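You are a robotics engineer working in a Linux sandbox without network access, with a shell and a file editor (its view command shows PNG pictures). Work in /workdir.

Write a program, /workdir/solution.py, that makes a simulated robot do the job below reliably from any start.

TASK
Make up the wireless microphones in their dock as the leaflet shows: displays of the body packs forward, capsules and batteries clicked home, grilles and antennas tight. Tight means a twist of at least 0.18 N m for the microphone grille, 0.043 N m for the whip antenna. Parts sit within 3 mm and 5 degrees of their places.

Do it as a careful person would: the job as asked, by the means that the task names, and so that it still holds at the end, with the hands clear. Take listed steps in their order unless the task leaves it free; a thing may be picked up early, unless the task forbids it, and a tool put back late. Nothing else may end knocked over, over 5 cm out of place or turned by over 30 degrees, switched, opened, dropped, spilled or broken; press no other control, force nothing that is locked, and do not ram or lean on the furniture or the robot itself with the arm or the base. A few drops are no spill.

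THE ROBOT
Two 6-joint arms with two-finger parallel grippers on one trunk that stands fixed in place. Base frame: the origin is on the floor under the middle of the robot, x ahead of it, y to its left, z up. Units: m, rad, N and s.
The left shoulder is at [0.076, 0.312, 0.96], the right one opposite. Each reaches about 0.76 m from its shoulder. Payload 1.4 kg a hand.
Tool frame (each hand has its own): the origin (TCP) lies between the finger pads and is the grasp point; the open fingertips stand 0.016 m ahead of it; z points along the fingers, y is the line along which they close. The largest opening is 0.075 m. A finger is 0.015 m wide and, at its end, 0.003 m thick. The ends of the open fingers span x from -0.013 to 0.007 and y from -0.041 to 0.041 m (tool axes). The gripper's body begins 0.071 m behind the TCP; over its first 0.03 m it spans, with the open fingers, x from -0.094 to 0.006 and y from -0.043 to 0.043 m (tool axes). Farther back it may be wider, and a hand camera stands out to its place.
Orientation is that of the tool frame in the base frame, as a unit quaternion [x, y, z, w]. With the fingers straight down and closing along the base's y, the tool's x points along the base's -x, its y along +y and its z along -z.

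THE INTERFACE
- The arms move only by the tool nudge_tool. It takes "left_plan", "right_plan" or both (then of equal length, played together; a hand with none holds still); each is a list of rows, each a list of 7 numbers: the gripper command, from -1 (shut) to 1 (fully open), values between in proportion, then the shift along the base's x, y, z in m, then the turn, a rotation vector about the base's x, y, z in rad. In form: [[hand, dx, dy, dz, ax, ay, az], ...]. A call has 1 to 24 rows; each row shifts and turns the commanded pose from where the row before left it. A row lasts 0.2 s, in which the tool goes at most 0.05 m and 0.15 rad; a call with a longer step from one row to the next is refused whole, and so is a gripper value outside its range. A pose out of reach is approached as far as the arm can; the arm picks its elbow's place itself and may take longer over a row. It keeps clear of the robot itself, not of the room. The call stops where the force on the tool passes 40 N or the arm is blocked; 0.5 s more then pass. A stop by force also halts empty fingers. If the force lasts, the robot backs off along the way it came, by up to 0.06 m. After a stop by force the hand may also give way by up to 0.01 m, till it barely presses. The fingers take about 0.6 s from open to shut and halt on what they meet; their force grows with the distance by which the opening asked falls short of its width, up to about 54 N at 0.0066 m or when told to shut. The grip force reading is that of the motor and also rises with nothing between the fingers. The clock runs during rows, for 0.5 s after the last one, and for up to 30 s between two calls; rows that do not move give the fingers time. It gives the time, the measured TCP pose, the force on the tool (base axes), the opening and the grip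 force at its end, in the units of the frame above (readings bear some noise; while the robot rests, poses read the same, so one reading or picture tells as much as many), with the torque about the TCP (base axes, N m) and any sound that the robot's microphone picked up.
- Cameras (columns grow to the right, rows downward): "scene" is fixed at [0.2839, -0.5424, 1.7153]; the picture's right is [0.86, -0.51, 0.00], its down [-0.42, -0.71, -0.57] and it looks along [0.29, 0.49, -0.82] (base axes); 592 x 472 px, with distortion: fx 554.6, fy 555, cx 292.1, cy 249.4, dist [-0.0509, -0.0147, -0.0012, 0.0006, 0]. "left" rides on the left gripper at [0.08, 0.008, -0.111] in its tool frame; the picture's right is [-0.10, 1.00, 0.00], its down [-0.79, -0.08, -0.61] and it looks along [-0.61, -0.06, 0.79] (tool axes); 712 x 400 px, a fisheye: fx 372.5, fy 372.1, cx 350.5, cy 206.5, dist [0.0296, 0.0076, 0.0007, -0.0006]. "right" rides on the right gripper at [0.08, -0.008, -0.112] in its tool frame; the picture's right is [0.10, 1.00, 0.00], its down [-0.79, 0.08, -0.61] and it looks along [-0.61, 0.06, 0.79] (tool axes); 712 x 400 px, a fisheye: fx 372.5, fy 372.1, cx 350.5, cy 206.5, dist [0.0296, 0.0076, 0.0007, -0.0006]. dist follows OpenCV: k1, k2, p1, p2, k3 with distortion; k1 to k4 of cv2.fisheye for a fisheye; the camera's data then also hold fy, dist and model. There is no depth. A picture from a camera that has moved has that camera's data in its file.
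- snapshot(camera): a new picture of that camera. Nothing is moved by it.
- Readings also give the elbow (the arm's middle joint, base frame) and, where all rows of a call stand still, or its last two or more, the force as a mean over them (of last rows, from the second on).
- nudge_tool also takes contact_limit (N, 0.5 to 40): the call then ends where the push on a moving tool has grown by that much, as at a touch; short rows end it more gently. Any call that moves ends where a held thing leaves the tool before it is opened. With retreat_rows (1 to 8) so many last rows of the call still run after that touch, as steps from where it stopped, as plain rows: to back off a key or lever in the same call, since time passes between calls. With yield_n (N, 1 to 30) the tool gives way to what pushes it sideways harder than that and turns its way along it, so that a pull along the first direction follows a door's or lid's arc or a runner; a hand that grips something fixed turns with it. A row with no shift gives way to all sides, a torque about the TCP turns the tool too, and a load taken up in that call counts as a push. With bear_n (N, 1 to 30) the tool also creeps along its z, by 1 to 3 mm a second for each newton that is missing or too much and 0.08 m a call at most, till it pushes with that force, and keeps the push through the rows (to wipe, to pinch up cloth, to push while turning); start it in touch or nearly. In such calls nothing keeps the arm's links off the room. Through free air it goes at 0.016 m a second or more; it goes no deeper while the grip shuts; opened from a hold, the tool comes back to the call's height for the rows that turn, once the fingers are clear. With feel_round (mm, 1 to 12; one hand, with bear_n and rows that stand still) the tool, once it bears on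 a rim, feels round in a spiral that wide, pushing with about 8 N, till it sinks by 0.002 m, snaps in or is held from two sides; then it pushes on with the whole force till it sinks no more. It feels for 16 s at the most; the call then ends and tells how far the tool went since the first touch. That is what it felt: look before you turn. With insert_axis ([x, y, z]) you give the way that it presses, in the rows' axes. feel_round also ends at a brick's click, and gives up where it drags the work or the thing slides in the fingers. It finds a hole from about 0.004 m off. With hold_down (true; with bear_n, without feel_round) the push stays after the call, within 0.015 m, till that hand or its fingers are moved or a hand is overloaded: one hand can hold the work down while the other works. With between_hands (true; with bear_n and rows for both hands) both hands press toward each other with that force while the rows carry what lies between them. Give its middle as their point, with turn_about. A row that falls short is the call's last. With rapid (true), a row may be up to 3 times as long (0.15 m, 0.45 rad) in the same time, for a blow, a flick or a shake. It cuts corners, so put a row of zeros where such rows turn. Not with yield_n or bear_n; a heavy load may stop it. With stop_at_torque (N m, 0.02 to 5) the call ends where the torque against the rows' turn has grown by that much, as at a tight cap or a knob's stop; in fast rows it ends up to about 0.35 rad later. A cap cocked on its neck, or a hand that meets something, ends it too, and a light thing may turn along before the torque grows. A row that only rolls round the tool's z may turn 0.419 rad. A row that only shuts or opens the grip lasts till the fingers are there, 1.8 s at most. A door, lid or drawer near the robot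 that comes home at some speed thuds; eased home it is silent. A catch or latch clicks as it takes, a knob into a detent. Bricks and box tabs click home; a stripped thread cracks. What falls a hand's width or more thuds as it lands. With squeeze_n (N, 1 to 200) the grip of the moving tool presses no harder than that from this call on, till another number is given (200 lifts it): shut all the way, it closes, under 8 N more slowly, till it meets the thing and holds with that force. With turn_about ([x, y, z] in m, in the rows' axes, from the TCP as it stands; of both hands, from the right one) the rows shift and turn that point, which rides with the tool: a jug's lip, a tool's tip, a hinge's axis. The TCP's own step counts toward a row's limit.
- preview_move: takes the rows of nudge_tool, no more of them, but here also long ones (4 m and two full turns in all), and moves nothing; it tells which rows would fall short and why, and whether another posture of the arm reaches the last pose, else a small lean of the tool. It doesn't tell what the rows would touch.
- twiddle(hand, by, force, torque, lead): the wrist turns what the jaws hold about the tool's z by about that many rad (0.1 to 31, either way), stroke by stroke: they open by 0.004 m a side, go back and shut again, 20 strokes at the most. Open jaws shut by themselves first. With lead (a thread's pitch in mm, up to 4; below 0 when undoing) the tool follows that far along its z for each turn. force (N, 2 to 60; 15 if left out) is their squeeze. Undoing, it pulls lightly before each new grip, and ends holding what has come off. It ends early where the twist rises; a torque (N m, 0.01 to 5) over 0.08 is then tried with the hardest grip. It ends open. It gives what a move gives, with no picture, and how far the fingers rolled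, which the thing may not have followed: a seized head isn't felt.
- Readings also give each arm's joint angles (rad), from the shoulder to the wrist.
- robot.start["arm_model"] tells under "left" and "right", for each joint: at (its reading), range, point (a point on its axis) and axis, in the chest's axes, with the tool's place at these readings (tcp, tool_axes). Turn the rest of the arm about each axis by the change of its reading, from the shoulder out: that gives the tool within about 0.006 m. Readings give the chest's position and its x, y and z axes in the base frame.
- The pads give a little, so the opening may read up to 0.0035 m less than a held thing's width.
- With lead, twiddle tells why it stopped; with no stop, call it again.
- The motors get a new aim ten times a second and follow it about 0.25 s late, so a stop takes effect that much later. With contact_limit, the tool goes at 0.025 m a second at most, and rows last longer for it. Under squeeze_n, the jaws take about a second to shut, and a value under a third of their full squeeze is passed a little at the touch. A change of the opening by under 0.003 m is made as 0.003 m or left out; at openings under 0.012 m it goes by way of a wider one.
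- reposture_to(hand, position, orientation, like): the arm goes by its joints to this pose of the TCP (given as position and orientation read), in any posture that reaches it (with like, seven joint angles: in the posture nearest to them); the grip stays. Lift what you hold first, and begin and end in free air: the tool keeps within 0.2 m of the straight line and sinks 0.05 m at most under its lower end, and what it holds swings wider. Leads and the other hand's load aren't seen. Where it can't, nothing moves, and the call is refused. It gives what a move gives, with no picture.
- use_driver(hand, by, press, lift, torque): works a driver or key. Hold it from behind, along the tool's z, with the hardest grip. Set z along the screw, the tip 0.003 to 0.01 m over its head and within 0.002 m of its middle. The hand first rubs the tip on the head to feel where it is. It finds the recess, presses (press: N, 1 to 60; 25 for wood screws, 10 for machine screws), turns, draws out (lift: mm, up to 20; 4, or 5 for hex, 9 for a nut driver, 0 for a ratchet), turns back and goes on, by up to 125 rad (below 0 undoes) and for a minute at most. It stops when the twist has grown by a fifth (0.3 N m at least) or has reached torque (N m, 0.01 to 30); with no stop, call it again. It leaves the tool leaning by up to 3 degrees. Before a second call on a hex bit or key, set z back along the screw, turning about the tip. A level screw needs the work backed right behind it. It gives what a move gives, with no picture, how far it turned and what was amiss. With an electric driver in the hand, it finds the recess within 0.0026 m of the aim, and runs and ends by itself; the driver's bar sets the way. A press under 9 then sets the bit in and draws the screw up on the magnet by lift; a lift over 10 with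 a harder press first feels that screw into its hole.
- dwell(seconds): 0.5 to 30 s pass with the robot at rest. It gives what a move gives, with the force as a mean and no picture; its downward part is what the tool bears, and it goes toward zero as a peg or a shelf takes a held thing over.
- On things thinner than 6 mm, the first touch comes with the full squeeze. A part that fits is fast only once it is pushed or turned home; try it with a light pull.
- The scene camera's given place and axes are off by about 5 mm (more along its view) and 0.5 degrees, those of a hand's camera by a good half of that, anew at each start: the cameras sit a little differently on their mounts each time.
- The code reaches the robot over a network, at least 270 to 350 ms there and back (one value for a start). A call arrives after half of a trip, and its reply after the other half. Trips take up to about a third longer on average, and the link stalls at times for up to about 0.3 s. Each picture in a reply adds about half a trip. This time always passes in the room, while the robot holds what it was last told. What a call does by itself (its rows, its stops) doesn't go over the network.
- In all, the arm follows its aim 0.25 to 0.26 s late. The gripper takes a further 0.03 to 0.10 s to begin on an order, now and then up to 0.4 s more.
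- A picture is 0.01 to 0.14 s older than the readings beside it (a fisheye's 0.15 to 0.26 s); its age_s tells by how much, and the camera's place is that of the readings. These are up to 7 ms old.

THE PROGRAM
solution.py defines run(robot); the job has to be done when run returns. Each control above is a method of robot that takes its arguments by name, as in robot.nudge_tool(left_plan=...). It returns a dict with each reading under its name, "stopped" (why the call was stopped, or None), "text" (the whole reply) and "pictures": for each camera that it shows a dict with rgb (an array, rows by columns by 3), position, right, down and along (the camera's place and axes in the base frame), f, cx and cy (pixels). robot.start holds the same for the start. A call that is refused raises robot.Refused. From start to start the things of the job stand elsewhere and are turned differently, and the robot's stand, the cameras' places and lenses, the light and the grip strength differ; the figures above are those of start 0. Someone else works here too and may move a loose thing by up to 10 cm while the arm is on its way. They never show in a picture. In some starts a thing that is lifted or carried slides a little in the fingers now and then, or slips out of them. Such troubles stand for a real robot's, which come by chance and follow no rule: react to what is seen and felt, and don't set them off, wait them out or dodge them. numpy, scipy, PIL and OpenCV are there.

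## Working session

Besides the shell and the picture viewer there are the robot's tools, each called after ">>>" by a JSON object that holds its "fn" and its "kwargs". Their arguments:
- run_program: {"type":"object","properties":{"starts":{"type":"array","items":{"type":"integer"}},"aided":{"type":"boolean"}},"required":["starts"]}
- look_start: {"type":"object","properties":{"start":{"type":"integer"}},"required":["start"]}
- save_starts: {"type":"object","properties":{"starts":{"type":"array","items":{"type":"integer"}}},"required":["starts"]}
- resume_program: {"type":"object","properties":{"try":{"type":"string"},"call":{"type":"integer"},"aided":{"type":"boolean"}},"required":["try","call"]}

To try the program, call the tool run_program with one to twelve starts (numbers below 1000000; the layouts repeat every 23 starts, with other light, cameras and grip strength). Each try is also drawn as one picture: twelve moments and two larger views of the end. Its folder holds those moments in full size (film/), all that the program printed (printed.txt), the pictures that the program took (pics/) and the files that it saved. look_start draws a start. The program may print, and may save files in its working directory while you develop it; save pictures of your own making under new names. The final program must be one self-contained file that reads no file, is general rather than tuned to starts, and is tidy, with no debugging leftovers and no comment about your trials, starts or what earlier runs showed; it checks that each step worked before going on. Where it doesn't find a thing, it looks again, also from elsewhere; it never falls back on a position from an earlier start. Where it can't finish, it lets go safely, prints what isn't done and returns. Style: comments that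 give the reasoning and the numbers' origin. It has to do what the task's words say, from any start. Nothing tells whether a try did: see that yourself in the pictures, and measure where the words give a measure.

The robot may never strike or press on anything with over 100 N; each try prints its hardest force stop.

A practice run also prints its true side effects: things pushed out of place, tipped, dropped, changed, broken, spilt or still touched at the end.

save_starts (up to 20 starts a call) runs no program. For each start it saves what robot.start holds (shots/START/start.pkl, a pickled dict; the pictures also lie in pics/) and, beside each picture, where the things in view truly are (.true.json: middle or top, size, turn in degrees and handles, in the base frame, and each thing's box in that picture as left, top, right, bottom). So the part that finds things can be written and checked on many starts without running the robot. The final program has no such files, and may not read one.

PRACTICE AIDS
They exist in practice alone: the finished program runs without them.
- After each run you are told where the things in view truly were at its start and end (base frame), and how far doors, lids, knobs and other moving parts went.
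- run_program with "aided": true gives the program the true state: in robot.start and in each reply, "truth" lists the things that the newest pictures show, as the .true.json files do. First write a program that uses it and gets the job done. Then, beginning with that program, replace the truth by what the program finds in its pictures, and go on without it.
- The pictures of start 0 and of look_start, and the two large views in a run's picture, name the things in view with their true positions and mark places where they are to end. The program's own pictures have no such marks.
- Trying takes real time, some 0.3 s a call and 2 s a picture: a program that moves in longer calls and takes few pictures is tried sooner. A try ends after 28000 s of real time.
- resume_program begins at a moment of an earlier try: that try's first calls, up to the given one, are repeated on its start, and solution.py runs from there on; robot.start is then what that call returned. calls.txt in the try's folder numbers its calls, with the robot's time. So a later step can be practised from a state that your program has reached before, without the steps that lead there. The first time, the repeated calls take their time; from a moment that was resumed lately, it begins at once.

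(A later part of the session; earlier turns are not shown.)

```bash
cd /workdir && cat src/f_plan.py
```

```text
# ----------------------------------------------------------------------------
# Choosing grasps. A part goes to its seat in one grasp if some grasp fits both
# where it lies and where it belongs; else it is put down on the way, turned or
# nearer the other arm, and taken anew.
# ----------------------------------------------------------------------------
# Right by the robot's shelf the hand has to lean backward, and 37 degrees is as far as the table lets it.
TILTS = np.r_[-165:0:15, 0:30:10, 30:80:5, 80:130:10, 135:181:15, -127, -53, -37, 127] * DEG
APPROACH_GAP, RELEASE_GAP = 16 * MM, 8 * MM  # opening beyond the part's width
BACK_OFF = 60 * MM
NO = np.inf


class Grasps:
    """Tool poses in a part's frame, each with the width of the part there and a cost."""

    def __init__(self, rows):
        self.T, self.width, self.cost = (np.array(column) for column in zip(*rows))


def family(azimuths, width, heights, contacts, turn=UPRIGHT):
    """Grasps, in degrees and mm, whose jaws close square to the part's length while the tool tilts from it by any of TILTS.

    A height is (how far up the part, cost); a contact is (x, z, cost), the spot on the pads that takes it.
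    A `turn` of the whole family makes the jaws close on the part's ends instead.
    """
    return [(shift(0, 0, height * MM) @ turn @ leaning(azimuth * DEG, tilt) @ shift(-x * MM, 0, -z * MM), width * MM, dear + shallow)
            for azimuth in azimuths for height, dear in heights for x, z, shallow in contacts for tilt in TILTS]


def grasps_of(*families):
    return Grasps([row for arguments in families for row in family(*arguments)])


DEEP, SHALLOW, TIP, VERY_TIP = (0, 2, 0.0), (1.5, 8, 0.3), (2, 11.5, 0.7), (2.5, 13.3, 1.2)
PACK_GRASPS = grasps_of(((90, 270), 64, ((62, 0.3), (72, 0.5)), (DEEP, SHALLOW)),
                        ((0, 180), 32, ((58, 0.0), (70, 0.1)), (DEEP,)))
RING_GRASPS = grasps_of(((0,), 35, ((6.5, 0), (8, 0.3), (9.5, 0.8)), (TIP,)))
GRASPS = {
    HANDLE: grasps_of(((0,), 33, ((75, 0.1), (95, 0.0), (115, 0.3)), (DEEP, SHALLOW))),
    RED_RING: RING_GRASPS, BLUE_RING: RING_GRASPS,
    CAPSULE: grasps_of(((0,), 20, ((15, 0), (18, 0.3), (21, 1.0)), (DEEP, SHALLOW, TIP)),
                       ((0, 180), 26, ((13, 0.5),), (TIP,), rot_z(np.pi / 2) @ rot_x(np.pi / 2))),
    GRILLE: grasps_of(((0,), 47, ((31, 0),), (DEEP, SHALLOW))),
    BLACK_PACK: PACK_GRASPS, BEIGE_PACK: PACK_GRASPS,
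    ANTENNA: grasps_of(((0,), 12.8, ((22, 0), (28, 0.2)), (DEEP, SHALLOW, TIP, VERY_TIP))),
    BATTERY: grasps_of(((90, 270), 36, ((31, 0), (52, 0)), (SHALLOW, TIP, VERY_TIP)),
                       ((0, 180), 14, ((52, 0),), (SHALLOW,)),
                       ((0, 180), 61.6, ((30.8, 0.5),), (TIP, VERY_TIP, (4, 15, 2.0)), rot_x(np.pi / 2))),
}

# Shut fingers press with the front edge of their tips; these poses hover 4 mm over a part's top.
FINGER_EDGE, PRESS_HOVER = np.array([6.5, 0, 16.5]) * MM, 4 * MM
PRESSES = {shape: grasps_of((azimuths, 0, (((shape.size[2] + PRESS_HOVER) / MM, 0),), ((*FINGER_EDGE[::2] / MM, 0),)))
           for shape, azimuths in ((CAPSULE, (0,)), (BATTERY, range(0, 180, 15)))}


def alike(shape, T):
    """The poses that can't be told from T, as far as jaws that close level can use them."""
    if shape is BATTERY:
        return T @ rot_z(np.array([0, np.pi]))
    if shape not in ROUND:
        return T[None]
    if abs(T[2, 2]) > 0.9:
        return T @ rot_z(np.arange(0, 360, 10) * DEG)
    poses = T @ rot_z(np.arctan2(T[2, 1], T[2, 0]) + np.array([0, np.pi]))
    return np.concatenate([poses, poses @ upside_down(shape)]) if shape in RINGS else poses


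def strain(q):
    """The cost of a posture: joints near their ends, an elbow nearly straight, a wrist bent far sideways."""
    room = joint_room(q)
    cost = 2.5 * np.exp(-np.maximum(room, 0) / 0.12) + 0.8 * np.exp(-np.maximum(q[..., 2] - ELBOW_BEND, 0) / 0.3)
    return np.where((room > 0.05) & (q[..., 2] > ELBOW_BEND + 0.12), cost + 0.35 * q[..., 4] ** 2, NO)


def toll_for(thing, T):
    """The cost of putting a thing down in a pose. A battery that stands on its end tips easily."""
    return 1.2 + 2.5 * (thing.shape is BATTERY and T[2, 2] > 0.9)


def hardest_push(side, q, point):
    """The robot calls its arm blocked when a wrist joint gives way by 0.45 rad, which takes 4.5 N m."""
    return 4.2 / np.maximum(np.abs(levers(side, q, point)[..., 3:]).max(-1), 0.01)


class Station:
    """A pose of a part with the cost of each arm, equivalent pose and grasp there.

    Reach is cheap to reckon and done at once; room is looked at only when a plan wants the station.
    The hand has to be able to back off, to `lift` the part and to open by `gap`; with `swing`, to turn
    it clockwise by so many steps of 10 degrees; with `pushing`, it should be able to bear down hard.
    `skews` are the angles, seen from above, by which the jaws may be out of square with the part.
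    """

    def __init__(self, world, thing, T, lift=0.03, gap=APPROACH_GAP, grasps=None, toll=0.0, swing=0, pushing=False, skews=(0,)):
        self.world, self.thing, self.T, self.lift, self.gap, self.swing = world, thing, T, lift, gap, swing
        self.grasps, self.checked, self.skewed = grasps or GRASPS[thing.shape], False, any(skews)
        middle, poses = shift(place(T, thing.shape.centre)), alike(thing.shape, T)
        self.poses = np.concatenate([middle @ rot_z(skew) @ inverse(middle) @ poses for skew in skews[:len(skews) if len(poses) < 5 else 1]])
        self.opening = np.minimum(self.grasps.width + gap, WIDEST)
        tools = self.poses[:, None] @ self.grasps.T
        # The jaws have to close level and come from above or from the side.
        usable = (np.abs(tools[..., 2, 1]) < 0.3) & (tools[..., 2, 2] < 0.2)
        self.cost = np.full((2,) + usable.shape, NO)

        def reach_cost(arm, tools):
            q = arm.joints(self.stops(tools))
            weak = np.maximum(28 - hardest_push(arm.side, q[0], FINGER_EDGE), 0) if pushing else 0
            return strain(q).max(0) + toll + 0.3 * weak

        for arm, cost in zip(world.arms, self.cost):
            cost[usable] = in_batches(partial(reach_cost, arm), 1000, tools[usable])

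    def stops(self, tools):
        """These tool poses as they are, backed off, lifted, and half backed off."""
        return np.array([tools, tools @ shift(0, 0, -BACK_OFF), shift(0, 0, self.lift) @ tools, tools @ shift(0, 0, -BACK_OFF / 2)])

    def room(self, arm, stop, v, g):
        return self.world.room(arm, arm.joints(self.stops(self.poses[v] @ self.grasps.T[g])[stop]), self.opening[g], low=True,
                               instead={self.thing: None if stop == 2 else self.T}, partner=(arm.partner.home, WIDEST))

    def check(self):
        if self.checked:
            return self
        for arm, cost in zip(self.world.arms, self.cost):
            for stop, weight in enumerate((3, 2, 1, 0)):
                room = in_batches(partial(self.room, arm, stop), 200, *np.nonzero(cost < NO))
                cost[cost < NO] += np.where(room > 0.5 * MM, weight * np.exp(-np.abs(room) / (3.5 * MM)), NO)
        self.cost = np.max([np.roll(self.cost, steps, 1) for steps in range(self.swing + 1)], 0)
        self.checked = True
        return self

    def best(self):
        return self.cost.min(1)

    def pose_for(self, a, g):
        return self.poses[self.cost[a, :, g].argmin()]


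def plan_legs(start, goal, stops, tolls):
    """The cheapest chain of (arm index, grasp index, from, to) between two stations, or None. `tolls` add to each arm's grasps."""
    start.check()
    goal.check()
    grasp_cost = start.grasps.cost + tolls
    while True:
        via = np.array([stop.best() for stop in stops]).reshape((len(stops),) + start.best().shape)
        # holding[n][arm, grasp]: the cost of having the part in that grasp after putting it down n times
        holding, came = [start.best() + grasp_cost], []
        for _ in range(3 if stops else 0):
            arriving = (holding[-1] + via).reshape(len(stops), -1)
            leaving = arriving.min(1)[:, None, None] + via + grasp_cost
            came.append((leaving.argmin(0), arriving.argmin(1)))
            holding.append(leaving.min(0))
        totals = np.array(holding) + goal.best()
        if not np.isfinite(totals.min()):
            return None
        n, a, g = np.unravel_index(totals.argmin(), totals.shape)
        legs, to = [], goal
        for stop_for, grasp_for in reversed(came[:n]):
            s = stop_for[a, g]
            legs.insert(0, (a, g, stops[s], to))
            to, (a, g) = stops[s], np.unravel_index(grasp_for[s], via.shape[1:])
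        legs.insert(0, (a, g, start, to))
        unchecked = [leg[3] for leg in legs if not leg[3].checked]
        if not unchecked:
            return legs
        for stop in unchecked:
            stop.check()


# Screwing. Straight down, the hands reach hardly any seat, so a hand takes the part from the side and
# swings round it, stroke by stroke.
SWING_STEP = 5 * DEG
SWING_GAP = 12 * MM
TURNING = {GRILLE: GRASPS[GRILLE], ANTENNA: grasps_of(((0,), 12.8, ((22, 0),), (DEEP, SHALLOW)))}


def widest_swing(world, arm, thing, leant, margin):
    """The best (cost, grasp, lowest heading, highest heading, heading to come and go by). Wide swings need few strokes.

    The hand has to be able to go along when the part gives way by `leant`, with that `margin` left in each joint.
    """
    grasps = TURNING[thing.shape]
    tools = thing.T @ rot_z(np.arange(0, 2 * np.pi - 1e-6, SWING_STEP))[:, None] @ grasps.T
    q = arm.joints(np.array([tools, tools @ shift(0, 0, -BACK_OFF)]))
    cost = np.where((tools[..., 2, 2] < 0.2) & (tools[..., 2, 0] < 0.1), strain(q) + grasps.cost, NO)
    cost[0, joint_room(arm.joints(leant @ tools)) < margin] = NO
    room = in_batches(lambda q: world.room(arm, q, grasps.width[0] + SWING_GAP, partner=(arm.partner.home, WIDEST)), 200, q[cost < NO])
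    cost[cost < NO] += np.where(room > 2.5 * MM, 2 * np.exp(-np.abs(room) / (5 * MM)), NO)
    at, away = cost
    best, worst, entry = (NO,), at, away
    for steps in range(1, 21):
        worst, entry = np.maximum(worst, np.roll(at, -steps, 0)), np.minimum(entry, np.roll(away, -steps, 0))
        total = worst + 0.3 * entry + 30 / steps
        k, g = np.unravel_index(total.argmin(), total.shape)
        if steps >= 5 and total[k, g] < best[0]:
            door = np.roll(away[:, g], -k)[:steps + 1].argmin()
            best = (total[k, g], g, *((k + np.array([0, steps, door])) * SWING_STEP))
    return best
```

```bash
cd /workdir; cat dev/stress.py
```

```text
def run(robot):
    job = Job(Spy(robot)); CAP[0] = 5200
    rng = np.random.default_rng(int(robot.start['left_position'][0] * 1e4)); plain = Hands.travel; met = set()
    def travel(h, arm, q):
        if arm.load and arm.load not in met:
            met.add(arm.load)
            if rng.random() < {ANTENNA: .5, BATTERY: .35, BLACK_PACK: .45, BEIGE_PACK: .45}.get(arm.load.shape, .22) and (route := h.world.route(arm, q)):
                path = np.vstack([np.linspace(a, b, int(abs(b - a).max() / .03) + 2)[1:] for a, b in zip([arm.goal] + route, route)])
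                high = np.nonzero(arm.tool(path)[:, 2, 3] > arm.T[2, 3] + rng.uniform(.02, .08))[0]
                k = min(list(high[:1]) + [int(len(path) * rng.uniform(.15, .55))])
                arm.follow(path[:k + 1]); arm.open_to(min(arm.width + .012, WIDEST)); arm.shut(30)
                print('INJECTED drop of', arm.load.name, tr(h.world, arm.load))
                raise Trouble('(injected)')
        return plain(h, arm, q)
    Hands.travel = travel
    job.work()
    builtins.print('t=%.0f calls=%d looks=%d undone=%s' % (job.world.robot.t, job.world.robot.n, LOOKS[0], [s.name for s in job.seats if not s.done]))
```

```bash
cd /workdir && cat src/g_skills.py
```

```text
# ----------------------------------------------------------------------------
# Seats: where each part belongs, and how it goes in
# ----------------------------------------------------------------------------
class Fit:
    """Heights are in mm above a part's final place: it first meets its seat at `entry`, is safe to let go
    below `release`, and is lowered to `landing` if it can be. `aim` is how exactly it has to be lined up,
    and `play` how far it can shift (mm) and lean (degrees) once it sits."""

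    def __init__(self, entry, release, landing, squeeze, aim, play, **station):
        self.entry, self.release, self.landing, self.aim = entry * MM, release * MM, landing * MM, aim * MM
        self.squeeze, self.play, self.station = squeeze, spread_of(*play), {'gap': RELEASE_GAP, **station}
        self.stops = np.linspace(self.landing, max(self.release - 3 * MM, self.landing), 4)
        self.deep = entry - landing > 10


RING_FIT, PACK_FIT = Fit(20, 11, 0, 15, 0.5, (0.3, 0.3)), Fit(36, 24, 0, 50, 0.5, (0.6, 0.7))
FITS = {
    HANDLE: Fit(36, 20, 0, 40, 0.8, (0.4, 0.4)), RED_RING: RING_FIT, BLUE_RING: RING_FIT,
    CAPSULE: Fit(8, 4.5, 1.5, 35, 0.5, (0.3, 0.3), pushing=True),
    GRILLE: Fit(36, 11, 3, 30, 0.5, (0.3, 0.3)),
    BLACK_PACK: PACK_FIT, BEIGE_PACK: PACK_FIT,
    # On its short stud the antenna stands safely only once its thread has caught, so it is turned at once.
    ANTENNA: Fit(6, 3.9, 1.8, 15, 0.4, (0.15, 0.3), swing=3),
    # The antenna stands 6 mm from the battery's side, so the fingers can only start the battery in its slot.
    BATTERY: Fit(47.5, 38.5, 35.5, 30, 0.5, (0.3, 0.4), gap=5 * MM),
}


class Seat:
    def __init__(self, world, place_name, shape, below, at=(0, 0, 0)):
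        self.world, self.shape, self.below, self.home = world, shape, below, shift(np.multiply(at, MM))
        self.name, self.fit, self.done = '%s %s' % (place_name, shape.name), FITS.get(shape), False
        self.start_over()
        # A grasp that has been tried costs more from then on, so that what fails isn't done over and over.
        self.tried = shape in GRASPS and np.zeros((2, len(GRASPS[shape].cost)))

    def start_over(self):
        self.clicked, self.presses, self.turned, self.tight = False, 0, 0.0, 0

    @property
    def part(self):
        return next((thing for thing in self.world.things if thing.seat is self), None)

    @property
    def base(self):
        if self.below.part is None:
            raise Trouble('the %s is not there' % self.below.shape.name)
        return self.below.part

    def at(self, height):
        """The pose of a part so high above its place."""
        return self.base.T @ self.home @ shift(0, 0, height)

    def miss(self, thing):
        """How far a part's foot is off the seat's axis, how high it is above its place, and how much it leans."""
        local = inverse(self.at(0)) @ thing.T
        return np.hypot(*local[:2, 3]), local[2, 3], angle_between(local[:3, 2], UP)

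    def holds(self, thing):
        """Whether a part is in far enough to be let go. That it has gone down a deep seat says more than pictures of a strained hand do."""
        aside, height, _ = self.miss(thing)
        return aside < (7 if self.fit.deep else 2.5) * MM and height < self.fit.release

    def take_to_be(self, height, doubt):
        """The part has been moved to about this height above its place; pictures will tell the last `doubt` millimetres."""
        self.part.origin = shift(0, 0, height - self.miss(self.part)[1]) @ self.part.origin
        self.part.loosen(spread_of((0, 0, doubt), 0))

    def sits(self):
        aside, height, lean = self.miss(self.part)
        return np.hypot(aside, max(height, 0)) < 3 * MM and lean < 5 * DEG

    def stations(self, thing, grasps=None):
        """Where the part is best let go, and else the highest place from which it slides home by itself."""
        fit = self.fit
        for height in np.unique(fit.stops[[0, -1]]):
            yield Station(self.world, thing, self.at(height), fit.entry - height + 0.02, grasps=grasps, **fit.station)


# ----------------------------------------------------------------------------
# Carrying things
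# ----------------------------------------------------------------------------
IN_HAND = spread_of((1.2, 0.4, 1.2), (0.6, 1.5, 0.6))  # the jaws fix y; a part can slide and rock between them
FLAT_IN_HAND = IN_HAND * [1, 1, 1, 0.25, 1, 0.25]
SLIDE_IN_HAND = spread_of((4, 0, 4), (0, 8, 0))
WIGGLES = np.array([(0, 0), (0, -2), (0, 2), (2, 0), (-2, 0)]) * MM
FULL_SQUEEZE = 200
WEIGHTS = {HANDLE: 1.8, BLACK_PACK: 0.8, BEIGE_PACK: 0.8}  # newtons, from the arm's sag; the rest weigh about 0.3
CLEAR_GRAIN = 1.4 * MM  # with larger pixels, a small part's pose is too unsure to plan on


class Hands:
    def __init__(self, world):
        self.world, self.seen, self.balked = world, {}, False
        self.failures = 0  # at the present step

    def travel(self, arm, q):
        """Go to a posture by a clear way."""
        route = self.world.route(arm, q)
        if route is None:
            raise Trouble('no clear way for the %s arm' % arm.side)
        arm.follow(route)

    def park(self, arm):
        if not arm.parked:
            self.travel(arm, arm.home)

    def go_and_view(self, arm, points, cost, busy=()):
        """Bring an arm's camera to where it sees the points. Gives whether it got there."""
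        for q in islice(self.world.viewpoints(arm, np.array(points), cost, busy), 3):
            route = self.world.route(arm, q)
            if route:
                try:
                    arm.follow(route)
                    return True
                except Trouble as trouble:
                    print(trouble)
        return False

    def look_down_at(self, point, turn=0, away=0.22):
        """Bring a free hand's camera over a point, from a side chosen by chance. Gives that arm, or None."""
        arms = sorted(self.world.arms, key=lambda arm: np.linalg.norm(BASE[arm.side] - point))
        side = self.world.rng.uniform(0, 2 * np.pi)
        for arm in (arm for arm in arms[::(-1) ** turn] if not arm.load):
            self.park(arm.partner)
            if self.go_and_view(arm, [point], lambda azimuth, elevation, distance: (
                    10 * np.abs(distance - away) + 2 * np.abs(elevation - 55 * DEG) - 0.5 * np.cos(azimuth - side))):
                return arm
        return None

    def tour(self, till_found, scatter=0.0):
        """Look over the table from each arm's overviews, or from postures scattered round them."""
        world = self.world
        side = np.mean([thing.middle[1] for thing in world.lost] or [0])
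        for arm in world.arms[::1 if side >= 0 else -1]:
            self.park(arm.partner)
            for q in OVERVIEWS * MIRROR[arm.side] + scatter * world.rng.uniform(-1, 1, OVERVIEWS.shape):
                if till_found and not world.lost:
                    return
                clear = joint_room(q) > 0.05 and world.room(arm, q[None], arm.width, loaded=True)[0] > 0.025
                if route := clear and world.route(arm, q):
                    arm.follow(route)
                    world.look(arm)

    def look_from_afar(self):
        for arm in self.world.arms:
            self.park(arm)
        self.world.look()

    def take_stock(self):
        """Look with the scene camera, then with the hands' from ever other places, till nothing is missing."""
        world, first = self.world, not self.world.things
        if first:
            world.look()  # the leaflet stands higher than the hands do at first
        self.look_from_afar()
        self.tour(till_found=not first)
        # What no clear picture has borne out may be something else, and would keep the true thing from being sought.
        for thing in [t for t in world.things if t.loose and t.shape is not LEAFLET]:
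            try:
                self.clear_up(thing, 2 * CLEAR_GRAIN)
            except Trouble:
                self.tour(till_found=True)
        for thing in world.lost:
            thing.fell = True
        for _ in range(8):
            spot = world.blind_spot() if world.lost and world.things else None
            if spot is not None and (arm := self.look_down_at(spot + 0.01 * UP)):
                world.look(arm)
        self.tour(till_found=True, scatter=0.3)

    def call_witness(self, arm, points, top, bottom):
        """A camera judges distance poorly, so the free hand's looks on from the side while the tool works between
        the poses `top` and `bottom` and backs off. Gives the arms that look."""
        busy = arm.joints(np.array([T @ shift(0, 0, -back) for T in (top, bottom) for back in (0, BACK_OFF)]))
        sight = points[0] - arm.camera.T[:3, 3]
        heading, side = np.arctan2(sight[1], sight[0]), self.world.rng.uniform(0, 2 * np.pi)
        # The view may be what made an attempt fail, so from then on chance has a say in it.
        chance = min(self.failures, 3)
        rise = 20 * DEG + chance * self.world.rng.uniform(0, 15 * DEG)

        def cost(azimuth, elevation, distance):
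            return 10 * distance + 3 * np.cos(azimuth - heading) ** 2 + 2 * np.abs(elevation - rise) - chance * np.cos(azimuth - side)

        # Where the points themselves are hidden, what stands just above them tells nearly as much.
        came = any(self.go_and_view(arm.partner, spots, cost, busy) for spots in (points, points[:1] + 0.02 * UP, points[:1] + 0.04 * UP))
        return [arm.partner, arm] if came else [arm]

    def sees(self, arm, thing):
        """Whether a new picture shows a thing. One in a hand or a seat is followed if it has slid there."""
        self.seen = self.world.look(arm)
        length, share = self.seen.get(thing, (0, 0))
        # Most edges still fit a thing that has slid along itself. In the other hand it shows too small for fine doubts.
        least, enough = {arm: (8, 0.85), arm.partner: (40, 0.5)}.get(thing.parent, (8, 0.65))
        if not thing.loose and length > least and share < enough:
            share = self.world.retrace(arm, thing, length, share)
        return length > 8 and share > 0.45

    def inspect(self, thing):
        """Look at a thing from close by, from up to three sides. One that none of them shows counts as lost."""
        for turn in range(3):
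            arm = thing in self.world.things and self.look_down_at(thing.middle, turn, 0.19 + thing.shape.radius)
            if arm and self.sees(arm, thing):
                return
        self.lose(thing)
        raise Trouble('the %s is gone from its place' % thing.name)

    def clear_up(self, thing, grain=CLEAR_GRAIN):
        """Inspect a thing whose pose is in doubt, or a loose one known only from coarser pictures. Gives whether it was."""
        if not (thing.grain > grain if thing.loose else thing.grain == np.inf):
            return False
        if thing.shape is DOCK and thing.grain == np.inf:
            self.look_from_afar()  # the fingers mostly hide some of it, and a part would fit as well farther along
        for _ in range(3):
            self.inspect(thing)
            if thing.grain < np.inf or not thing.loose:
                break
        else:
            if any(seen.root is thing and length > 30 and share < 0.5 for seen, (length, share) in self.seen.items()):
                self.lose(thing)
                raise Trouble('the %s is gone from its place' % thing.name)
        thing.grain = min(thing.grain, grain)
        return True

    def expect(self, arm, thing):
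        """Look at a thing that the hand is making for; someone may have moved it, or what it sits on."""
        was = thing.T
        missed = not self.sees(arm, thing) and (thing.loose or thing.root.grain == np.inf)
        if missed or np.linalg.norm(gap(thing.T, was) / spread_of(25, 25)) > 1:
            thing.root.grain = np.inf
            raise Trouble('the %s is not where it was thought to be' % thing.name)

    def lose(self, thing):
        """A part has fallen, with all that is on it. The dock can only have been moved, and keeps its parts."""
        if thing.shape is DOCK:
            return self.world.forget(thing)
        for rider in [t for t in self.world.things if t is thing or t.rides_on(thing)]:
            rider.hang_on(None, RESTING)
            rider.seat, rider.fell = None, True
            self.world.forget(rider)

    def confirm(self, arm, thing):
        if not self.sees(arm, thing):
            self.inspect(thing)

    def slipped(self, arm):
        return arm.width < arm.load_width - 5 * MM

    def check_load(self, arm):
        """Make sure that the thing is still in the hand, and see how it lies there now."""
        thing = arm.load
        if self.slipped(arm):
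            self.unload(arm)
            self.lose(thing)
            raise Trouble('the %s slipped out of the %s hand' % (thing.name, arm.side))
        thing.shake(1.5)
        self.sees(arm, thing)

    def approach(self, arm, thing, grasp, width, spare):
        """Bring the open jaws round a thing, looking again on the way in."""
        world, opening = self.world, min(width + spare, WIDEST)
        if abs(arm.width - opening) > 2 * MM:
            arm.open_to(opening)
        self.travel(arm, arm.joints(thing.T @ grasp @ shift(0, 0, -BACK_OFF)))
        for back, within in ((0.022, 2 * MM), (0, 1 * MM)):
            self.expect(arm, thing)
            T = thing.T @ grasp @ shift(0, 0, -back)
            path = arm.line(T)
            if joint_room(path).min() < 0.02 or world.room(arm, path, opening, low=True).min() < -1.5 * MM:
                raise Trouble('the %s lies otherwise than planned for' % thing.name)
            arm.go(T, 0.5, within)
        if np.linalg.norm((arm.T - T)[:3, 3]) > 4 * MM:
            print('   miss', gap(arm.T, T) * 1e3, arm.force, tr(world, thing))  # DEV
            raise Trouble('the fingers did not get round the %s' % thing.name)

    def grip(self, arm, thing, width, squeeze, excess=3 * MM):
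        arm.shut(squeeze)
        if not -5 * MM < arm.width - width < excess:
            arm.open_to(max(width, arm.width) + RELEASE_GAP)
            raise Trouble('the jaws did not close on the %s' % thing.name)

    def pick(self, arm, thing, start, g):
        """Take a thing from its station in grasp number g, and lift it. Gives how far it slid in the fingers."""
        grasp, width = start.grasps.T[g], start.grasps.width[g]
        as_it_lies = inverse(start.T) @ start.pose_for(self.world.arms.index(arm), g) @ grasp
        self.park(arm.partner)
        self.approach(arm, thing, as_it_lies, width, start.gap)
        self.grip(arm, thing, width, FITS[thing.shape].squeeze, start.gap if start.skewed else 3 * MM)
        # Closing centres the part and, unless it jams by its corners, turns it square to the pads; the rest stays as it lay.
        miss = gap(inverse(arm.T) @ thing.T @ as_it_lies, np.eye(4)) * [1, 0, 1, 0, 1, 0]
        grasp = as_it_lies if arm.width > width + 3 * MM else grasp
        below, T = None if thing.loose else thing.parent, arm.T
        thing.rest_on(arm, small_move(miss) @ inverse(grasp), IN_HAND if thing.shape in ROUND else FLAT_IN_HAND, np.zeros(3))
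        thing.seat, thing.slide, arm.load, arm.load_width = None, SLIDE_IN_HAND, thing, arm.width
        arm.lag.carry(WEIGHTS.get(thing.shape, 0.3))
        if below and not self.creep(arm, lambda height: shift(0, 0, height) @ T, start.lift, 4):
            arm.follow([arm.joints(T)], free=False)
            thing.hang_on(below, IN_HAND)
            self.let_go(arm, start.gap)
            raise Trouble('the %s is stuck' % thing.name)
        arm.go(shift(0, 0, start.lift) @ T)
        self.check_load(arm)
        return np.linalg.norm((thing.local @ grasp)[:3, 3] - miss[:3])

    def creep(self, arm, tool, goal, most):
        """Slide the held thing up or down its seat to a height; `tool` gives the tool's pose for each height.

        At full reach one newton bends the arm by a centimetre and tilts the hand, which would jam the part. So the
        steps are short, and what they fall short by is made up for by a straight push, of `most` newtons at most.
        A part that sticks is eased to each side in turn. Gives whether it got there.
        """
        def height():
            return place(arm.T, foot)[2] - place(tool(0), foot)[2]

        foot = arm.load.local[:3, 3]
        way, force, stalls = np.sign(goal - height()), 0.0, 0
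        for _ in range(25):
            was, wiggle = height(), shift(arm.load.T[:3, :2] @ WIGGLES[stalls])
            step = way * min(8 * MM, abs(goal - was) + 1.5 * MM)
            T = wiggle @ tool(was + step)
            arm.follow([arm.joints(T)], speed=0.25, free=False, push=(force * UP, place(T, foot)))
            left, stalled = way * (goal - height()), way * (height() - was) < 1.5 * MM
            print('   creep %.1f' % force, 'to go %.1f' % (left * 1e3), gap(arm.T, tool(height())) * 1e3, tr(self.world, arm.load))  # DEV
            stalls += stalled and way * force > most / 2
            if left < 1.5 * MM or stalls == len(WIGGLES) or (stalled and (left < 4 * MM or not most)):
                break
            force = np.clip(force + 0.7 * (was + step - height()) / arm.give_at(place(T, foot))[2, 2], -most, most)
        return left < 4 * MM

    def tool_for(self, arm, T):
        """The tool pose that gives the held thing the pose T."""
        return T @ inverse(arm.load.local)

    def held_grasp(self, arm):
        return Grasps([(inverse(arm.load.local), arm.load_width + MM, 0.0)])

    def carry_to(self, arm, T):
        """Bring the held thing to a pose in the air; if it has slid on the way, allow for that."""
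        self.travel(arm, arm.joints(self.tool_for(arm, T)))
        self.check_load(arm)

    def unload(self, arm):
        print('   weight', arm.load and arm.load.name, arm.lag.estimate.x[arm.lag.weight])  # DEV
        arm.load = None
        arm.lag.carry(0)

    def back_off(self, arm):
        self.withdraw(arm, arm.T @ shift(0, 0, -BACK_OFF))

    def withdraw(self, arm, T):
        """Go straight toward a pose, as far as the arm reaches."""
        path = arm.line(T, arm.T)
        reachable = np.cumprod(joint_room(path) > 0).sum()
        arm.follow(path[:max(reachable, 1)], speed=0.5)

    def let_go(self, arm, spare):
        self.unload(arm)
        arm.open_to(arm.load_width + spare + 1.5 * MM)
        self.back_off(arm)
        arm.allow_for_strain()

    def relax(self, arm):
        """Stop pushing, and stay."""
        arm.follow([arm.q], free=False)
        arm.allow_for_strain()

    def lower(self, arm, tool):
        """Lower the tool to a pose, unless the held thing meets something before. Gives how far it stays above."""
        self.creep(arm, lambda height: shift(0, 0, height) @ tool, -MM, 0)
        self.relax(arm)
        return (arm.T - tool)[2, 3]

    def leave_on_table(self, arm, T):
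        thing = arm.load
        thing.rest_on(None, shift(*(thing.T - T)[:2, 3], 0) @ T, RESTING)
        thing.shake(2)
        thing.fell = True
        self.let_go(arm, APPROACH_GAP / 2)
        self.confirm(arm, thing)

    def put_down(self, arm, T, drop):
        """Set the held thing on the table; where the fingers would touch first, let it go `drop` above."""
        self.carry_to(arm, shift(0, 0, 0.03) @ T)
        # If this happens twice running, it is rather the thing that hangs lower than it seems.
        self.balked = self.lower(arm, self.tool_for(arm, shift(0, 0, drop) @ T)) > 9 * MM and not self.balked
        if self.balked:
            spot = np.linalg.norm(CELLS - T[:3, 3], axis=-1) < 0.06
            self.world.bare[spot] = self.world.searched[spot] = False
            self.withdraw(arm, shift(0, 0, 0.04) @ arm.T)
            raise Trouble('something lies where the %s was to be put' % arm.load.name)
        if (shape := arm.load.shape) in TIPPING and T[2, 2] < -0.3:
            T = resting(shape, lying(shape.size[0] / 2 / MM), arm.load.middle, np.arctan2(T[1, 2], T[0, 2]))
        self.leave_on_table(arm, T)

    def put_back(self, arm, T):
        """Set a thing that has just been lifted from the pose T straight down again."""
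        above = place(arm.load.T, arm.load.shape.skin)[:, 2].min() - TABLE_Z
        self.lower(arm, shift(0, 0, -max(above, 0)) @ arm.T)
        self.leave_on_table(arm, T)

    def set_aside(self, arm, wanted=()):
        """Put the held thing down in one of the wanted poses or, if it lies in the hand unfit for that, wherever it can go."""
        world, thing = self.world, arm.load
        a, grasp = world.arms.index(arm), self.held_grasp(arm)
        tries = [(wanted, drop) for drop in (0, 2, 5)]
        for poses, drop in tries + [(world.places(thing), drop) for drop in (0, 3, 8)]:
            stops = [Station(world, thing, shift(0, 0, drop * MM) @ T, grasps=grasp, toll=toll_for(thing, T)) for T in poses]
            for stop in sorted(stops, key=lambda stop: stop.best()[a, 0]):
                if stop.best()[a, 0] < NO and stop.check().best()[a, 0] < NO:
                    return self.put_down(arm, shift(0, 0, -drop * MM) @ stop.pose_for(a, 0), drop * MM)
        self.lay_down(arm)
        raise Trouble('the %s lay askew in the hand' % thing.name)

    def lay_down(self, arm):
        """Bring the held thing as low over the table as it goes, let it settle as it likes, and count it as lost."""
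        world, thing = self.world, arm.load
        spots = np.unique(place(np.array(world.places(thing) or [thing.T]), [thing.shape.centre])[:, 0, :2].round(2), axis=0)
        outward = np.arctan2(*(spots - BASE[arm.side][:2]).T[::-1])
        tools = (shift(*spots.T, TABLE_Z) @ leaning(outward, np.arange(-20, 61, 10)[:, None] * DEG)).reshape(-1, 4, 4)
        lowest = place(tools, np.vstack([place(thing.local, thing.shape.skin), *FINGER_SKINS]))[..., 2].min(1)
        tools = shift(0, 0, TABLE_Z + 3 * MM - lowest) @ tools
        q = arm.joints(tools)
        cost = strain(q) + 200 * place(tools @ thing.local, [thing.shape.centre])[:, 0, 2]
        cost[world.room(arm, q, arm.width + APPROACH_GAP, low=True) < MM] = NO
        if cost.min() < NO:
            self.travel(arm, arm.joints(shift(0, 0, 0.03) @ tools[cost.argmin()]))
            self.lower(arm, tools[cost.argmin()])
            self.lose(thing)
            self.let_go(arm, APPROACH_GAP)

    def plan(self, thing, seat):
        """Legs that bring a thing to its seat. Between close neighbours the jaws open less."""
        stops = [Station(self.world, thing, T, toll=toll_for(thing, T)) for T in self.world.places(thing)]
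        lift = 0.03 if thing.loose else FITS[thing.shape].entry + 0.01
        starts = [Station(self.world, thing, thing.T, lift, opening) for opening in (APPROACH_GAP, RELEASE_GAP)]
        return next((legs for goal in seat.stations(thing) for start in starts if (legs := plan_legs(start, goal, stops, seat.tried))), None)

    def spin_for(self, arm, seat):
        """The best turn about the seat's axis with which the held thing can go in, or None."""
        a = self.world.arms.index(arm)
        return next((inverse(goal.T) @ goal.pose_for(a, 0) for goal in seat.stations(arm.load, self.held_grasp(arm))
                     if goal.check().best()[a, 0] < NO), None)

    def fetch(self, things, seat):
        """Get one of the things into a hand that can seat it. Gives that arm and the part's spin on the seat, or None."""
        arms, stop = self.world.arms, []
        for step in range(14):
            self.clear_up(seat.base.root)
            arm = next((arm for arm in arms if arm.load), None)
            if arm:
                if arm.load in things and not stop and (spin := self.spin_for(arm, seat)) is not None:
                    return arm, spin
                self.set_aside(arm, stop)
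                continue
            thing, legs = next(((t, legs) for t in things for legs in [self.plan(t, seat)] if legs), (things[0], None))
            if self.clear_up(thing, CLEAR_GRAIN if legs else CLEAR_GRAIN / 2):
                continue
            if not legs:
                return None
            a, g, start, end = legs[0]
            print('  legs', [(arms[l[0]].side, int(np.rint(TILTS[l[1] % len(TILTS)] / DEG)), int(l[1] // len(TILTS)), round(float(l[2].best()[l[0], l[1]]), 1), round(float(l[3].best()[l[0], l[1]]), 1)) for l in legs])  # DEV
            on_table = thing.parent is None
            seat.tried[a, g] += 0.5
            seat.tried[a, g % len(TILTS)::len(TILTS)] += 0.3
            if self.pick(arms[a], thing, start, g) > 12 * MM and on_table and step < 6:
                self.put_back(arms[a], start.T)  # held by its very end, it would soon drop
            things, stop = [thing], [end.T] * (len(legs) > 1)
        raise Trouble('the %s took too many grasps' % seat.shape.name)
```

```bash
cd /workdir && export OPENBLAS_NUM_THREADS=1 PYTHONPATH=$PYTHONPATH:dev; cat dev/t70.py; ls -la /tmp/grilles.pkl; time python3 dev/t71.py | cut -c1-700
```

```text
# dataset of fallen grilles -> /tmp/grilles.pkl, crops -> view/a.png
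from offline import *
G=load(); globals().update(G)
import builtins; print=builtins.print
out=[]
for n in (175,176,178,181,182):
    d=f'/workdir/runs/058_start{n}'; got=[]
    for f in sorted(glob.glob(d+'/ov/*.pkl')):
        o=pickle.load(open(f,'rb'))
        for t in o['truth'] or []:
            if 'grille' in t['name'] and t['centre'][2]<.775 and t['tilt']>20 and not (n==176 and t['centre'][0]>.6):
                v=View(o['picture'],o['T']); c=np.array(t['centre']); u=v.project(c)
                if v.shows(u,25) and v.grain(c)<1.5e-3: got.append(dict(o,run=n,look=int(f[-7:-4]),t=t))
    print(n,len(got)); out+=got
pickle.dump(out,open('/tmp/grilles.pkl','wb'))
ims=[]
for o in [out[i] for i in np.linspace(0,len(out)-1,45).astype(int)]:
    v=View(o['picture'],o['T']); c=np.array(o['t']['centre']); u=v.project(c); r=int(.05/v.grain(c))
    im=cv2.resize(cv2.getRectSubPix(v.rgb,(2*r,2*r),tuple(map(float,u))),(200,200),interpolation=cv2.INTER_CUBIC)[::-1,::-1].copy()
    cv2.putText(im,'%d:%d t%d'%(o['run'],o['look'],o['t']['tilt']),(2,14),0,.5,(255,255,0),1); ims.append(im)
cv2.imwrite('view/a.png',np.vstack([np.hstack(ims[i:i+9]) for i in range(0,45,9)])[...,::-1])
-rw-r--r-- 1 agent agent 382410624 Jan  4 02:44 /tmp/grilles.pkl

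## 175 156: 90/342(-0.0 0.6) 111/48(-0.2 0.3) 156/294(-0.1 0.5) 156/348(0.1 0.8) 133/312(0.3 0.6) 90/318(-0.0 0.9) 90/264(0.0 0.8) 156/300(-0.1 0.4) 156/324(0.0 1.1) 133/318(0.3 0.9) 156/312(0.3 1.1) 156/306(-0.0 1.2) 156/312(-0.0 1.2) 156/318(-0.1 1.2) 90/318(0.0 0.9) 90/312(0.1 0.9) 
## 175 156: 90/18(-0.2 0.9) 156/24(0.5 1.0) 156/24(0.1 0.9) 156/24(0.5 0.9) 156/30(0.5 0.9) 156/66(0.1 0.9) 156/12(0.5 1.0) 111/276(0.0 0.9) 156/30(-0.1 1.1) 156/24(-0.1 0.9) 111/306(0.0 0.6) 90/192(-0.0 0.4) 133/126(-0.0 0.5) 90/18(-0.1 0.9) 90/54(0.0 0.8) 90/204(-0.1 0.4) 156/18(-0.1 0.8) 156/18(-0.1 1.0) 156/30(0.4 1.0) 90/18(-0.2 0.9) 156/24(0.3 0.7) 90/18(-0.2 0.9) 156/6(-0.1 0.6) 
## 176 90: 90/324(0.4 0.9) 90/330(0.3 1.0) 90/330(0.4 0.9) 90/318(0.4 0.7) 
## 176 90: 90/324(0.5 0.5) 90/318(0.4 0.7) 111/192(-0.1 1.0) 90/318(0.5 0.6) 90/222(-0.1 0.3) 90/318(0.3 0.6) 90/318(0.5 0.5) 90/318(0.5 0.6) 90/324(0.5 0.5) 90/312(0.1 0.9) 90/312(0.4 0.7) 90/306(0.3 0.9) 90/330(0.4 0.6) 90/324(0.5 0.8) 90/312(0.1 0.9) 90/324(0.4 0.7) 90/318(0.4 0.8) 90/318(0.4 0.8) 
## 178 180: 180/0(0.1 0.7) 156/156(-0.2 0.7) 
## 178 111: 111/108(0.1 0.9) 111/96(0.3 1.0) 111/102(0.1 1.1) 156/60(0.0 0.8) 111/108(0.3 0.9) 156/42(0.0 0.6) 111/102(0.3 0.8) 111/108(0.3 0.7) 111/96(0.2 1.0) 156/120(-0.2 0.8) 111/108(0.4 0.6) 156/42(0.1 0.6) 111/108(0.3 0.4) 111/90(0.3 0.8) 111/102(0.5 0.2) 111/102(0.5 0.4) 111/108(0.5 0.3) 156/168(-0.2 0.8) 156/168(-0.1 0.8) 156/168(-0.2 0.9) 
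## 178 90: 90/102(-0.1 0.4) 180/0(-0.1 1.0) 90/108(0.3 0.8) 156/78(-0.2 0.8) 90/108(0.2 1.0) 156/96(-0.1 0.9) 156/72(-0.2 0.1) 156/0(0.1 0.1) 90/108(0.2 1.1) 156/90(-0.1 0.9) 156/78(-0.1 0.1) 90/108(0.2 1.0) 90/102(-0.1 0.0) 90/102(0.4 0.9) 133/72(-0.1 0.8) 90/108(0.2 0.9) 156/78(-0.0 0.9) 133/150(-0.1 -0.1) 156/354(-0.1 0.8) 133/48(0.0 0.4) 133/18(-0.1 0.6) 
## 181 90: 133/228(-0.0 0.6) 90/192(0.5 0.5) 90/192(0.5 0.5) 111/198(-0.0 0.6) 156/168(-0.1 0.9) 111/198(-0.0 0.6) 156/174(-0.1 0.9) 133/234(-0.1 0.6) 90/198(0.5 0.6) 90/192(0.5 0.3) 111/198(-0.0 0.6) 156/132(-0.1 0.9) 133/234(-0.1 0.7) 156/174(-0.1 0.8) 133/198(-0.0 0.6) 156/174(-0.0 0.8) 156/114(-0.1 0.9) 133/84(-0.1 0.9) 156/102(-0.1 0.9) 133/246(-0.1 1.0) 133/264(-0.1 1.0) 133/264(-0.1 1.0) 133/222(-0.1 0.8) 90/198(-0.2 0.4) 111/252(-0.1 0.8) 90/198(0.4 0.5) 90/222(-0.1 0.1) 90/198(-0.2 0.4) 133/252(-0.1 0.3) 90/222(-0.1 0.1) 90/198(-0.2 0.4) 133/162(-0.1 0.5) 90/204(-0.1 0.1) 90/198(0.4 0.4) 90/192(-0.1 0.2) 133/210(0.0 0.7) 156/318(-0.2 0.9) 133/294(-0.1 0.7) 111/210(-0.0 0.2) 90/180(0
## 181 90: 133/168(-0.0 0.5) 156/36(-0.1 0.6) 156/120(0.0 0.7) 
## 182 111: 111/42(0.3 0.2) 111/42(0.4 0.2) 111/36(0.4 0.9) 111/42(0.5 0.4) 0/0(-0.1 0.0) 111/48(0.2 -0.0) 111/48(0.5 0.4) 111/30(0.5 1.1) 156/204(0.0 0.9) 111/42(0.5 -0.3) 111/42(0.3 0.6) 111/36(0.1 0.7) 111/42(0.4 0.7) 
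## 182 111: 111/66(0.1 0.7) 111/36(0.4 0.5) 111/42(0.3 0.2) 111/30(0.2 0.5) 111/36(0.4 0.8) 111/42(0.3 0.5) 0/0(-0.1 0.1) 0/0(-0.1 -0.3) 111/42(0.3 0.5) 111/42(0.4 0.5) 111/30(0.2 0.6) 111/36(0.1 1.0) 111/30(0.2 0.6) 111/24(0.1 0.4) 111/42(0.4 0.7) 111/42(0.4 0.8) 133/24(-0.1 0.9) 111/42(0.4 0.2) 111/42(0.4 0.2) 111/42(0.4 0.2) 111/36(0.3 0.7) 111/18(0.2 0.9) 111/36(0.2 0.6) 111/54(0.4 0.7) 156/330(-0.1 0.9) 156/30(-0.0 0.8) 111/30(-0.1 0.6) 111/36(-0.0 0.7) 111/30(-0.0 1.0) 111/36(-0.1 1.0) 111/36(-0.0 1.0) 
## 182 133: 133/0(0.2 0.5) 133/12(0.4 0.0) 133/18(0.5 0.6) 133/12(0.5 1.0) 133/6(0.4 1.1) 133/12(0.5 1.0) 133/12(0.5 1.0) 133/6(0.4 1.0) 133/6(0.5 0.7) 133/6(0.5 0.8) 133/6(0.5 0.9) 133/0(0.4 0.5) 133/6(0.4 0.9) 133/0(-0.0 1.1) 133/0(0.4 0.5) 133/0(0.1 0.9) 133/354(-0.1 0.8) 133/6(0.4 0.7) 133/354(0.4 0.6) 111/54(-0.2 0.9) 133/6(0.3 0.6) 133/0(-0.0 0.4) 133/102(0.2 0.8) 133/6(0.5 0.7) 133/354(0.2 0.9) 133/6(0.3 0.5) 
real	1m12.098s
user	1m10.556s
sys	0m1.484s
```

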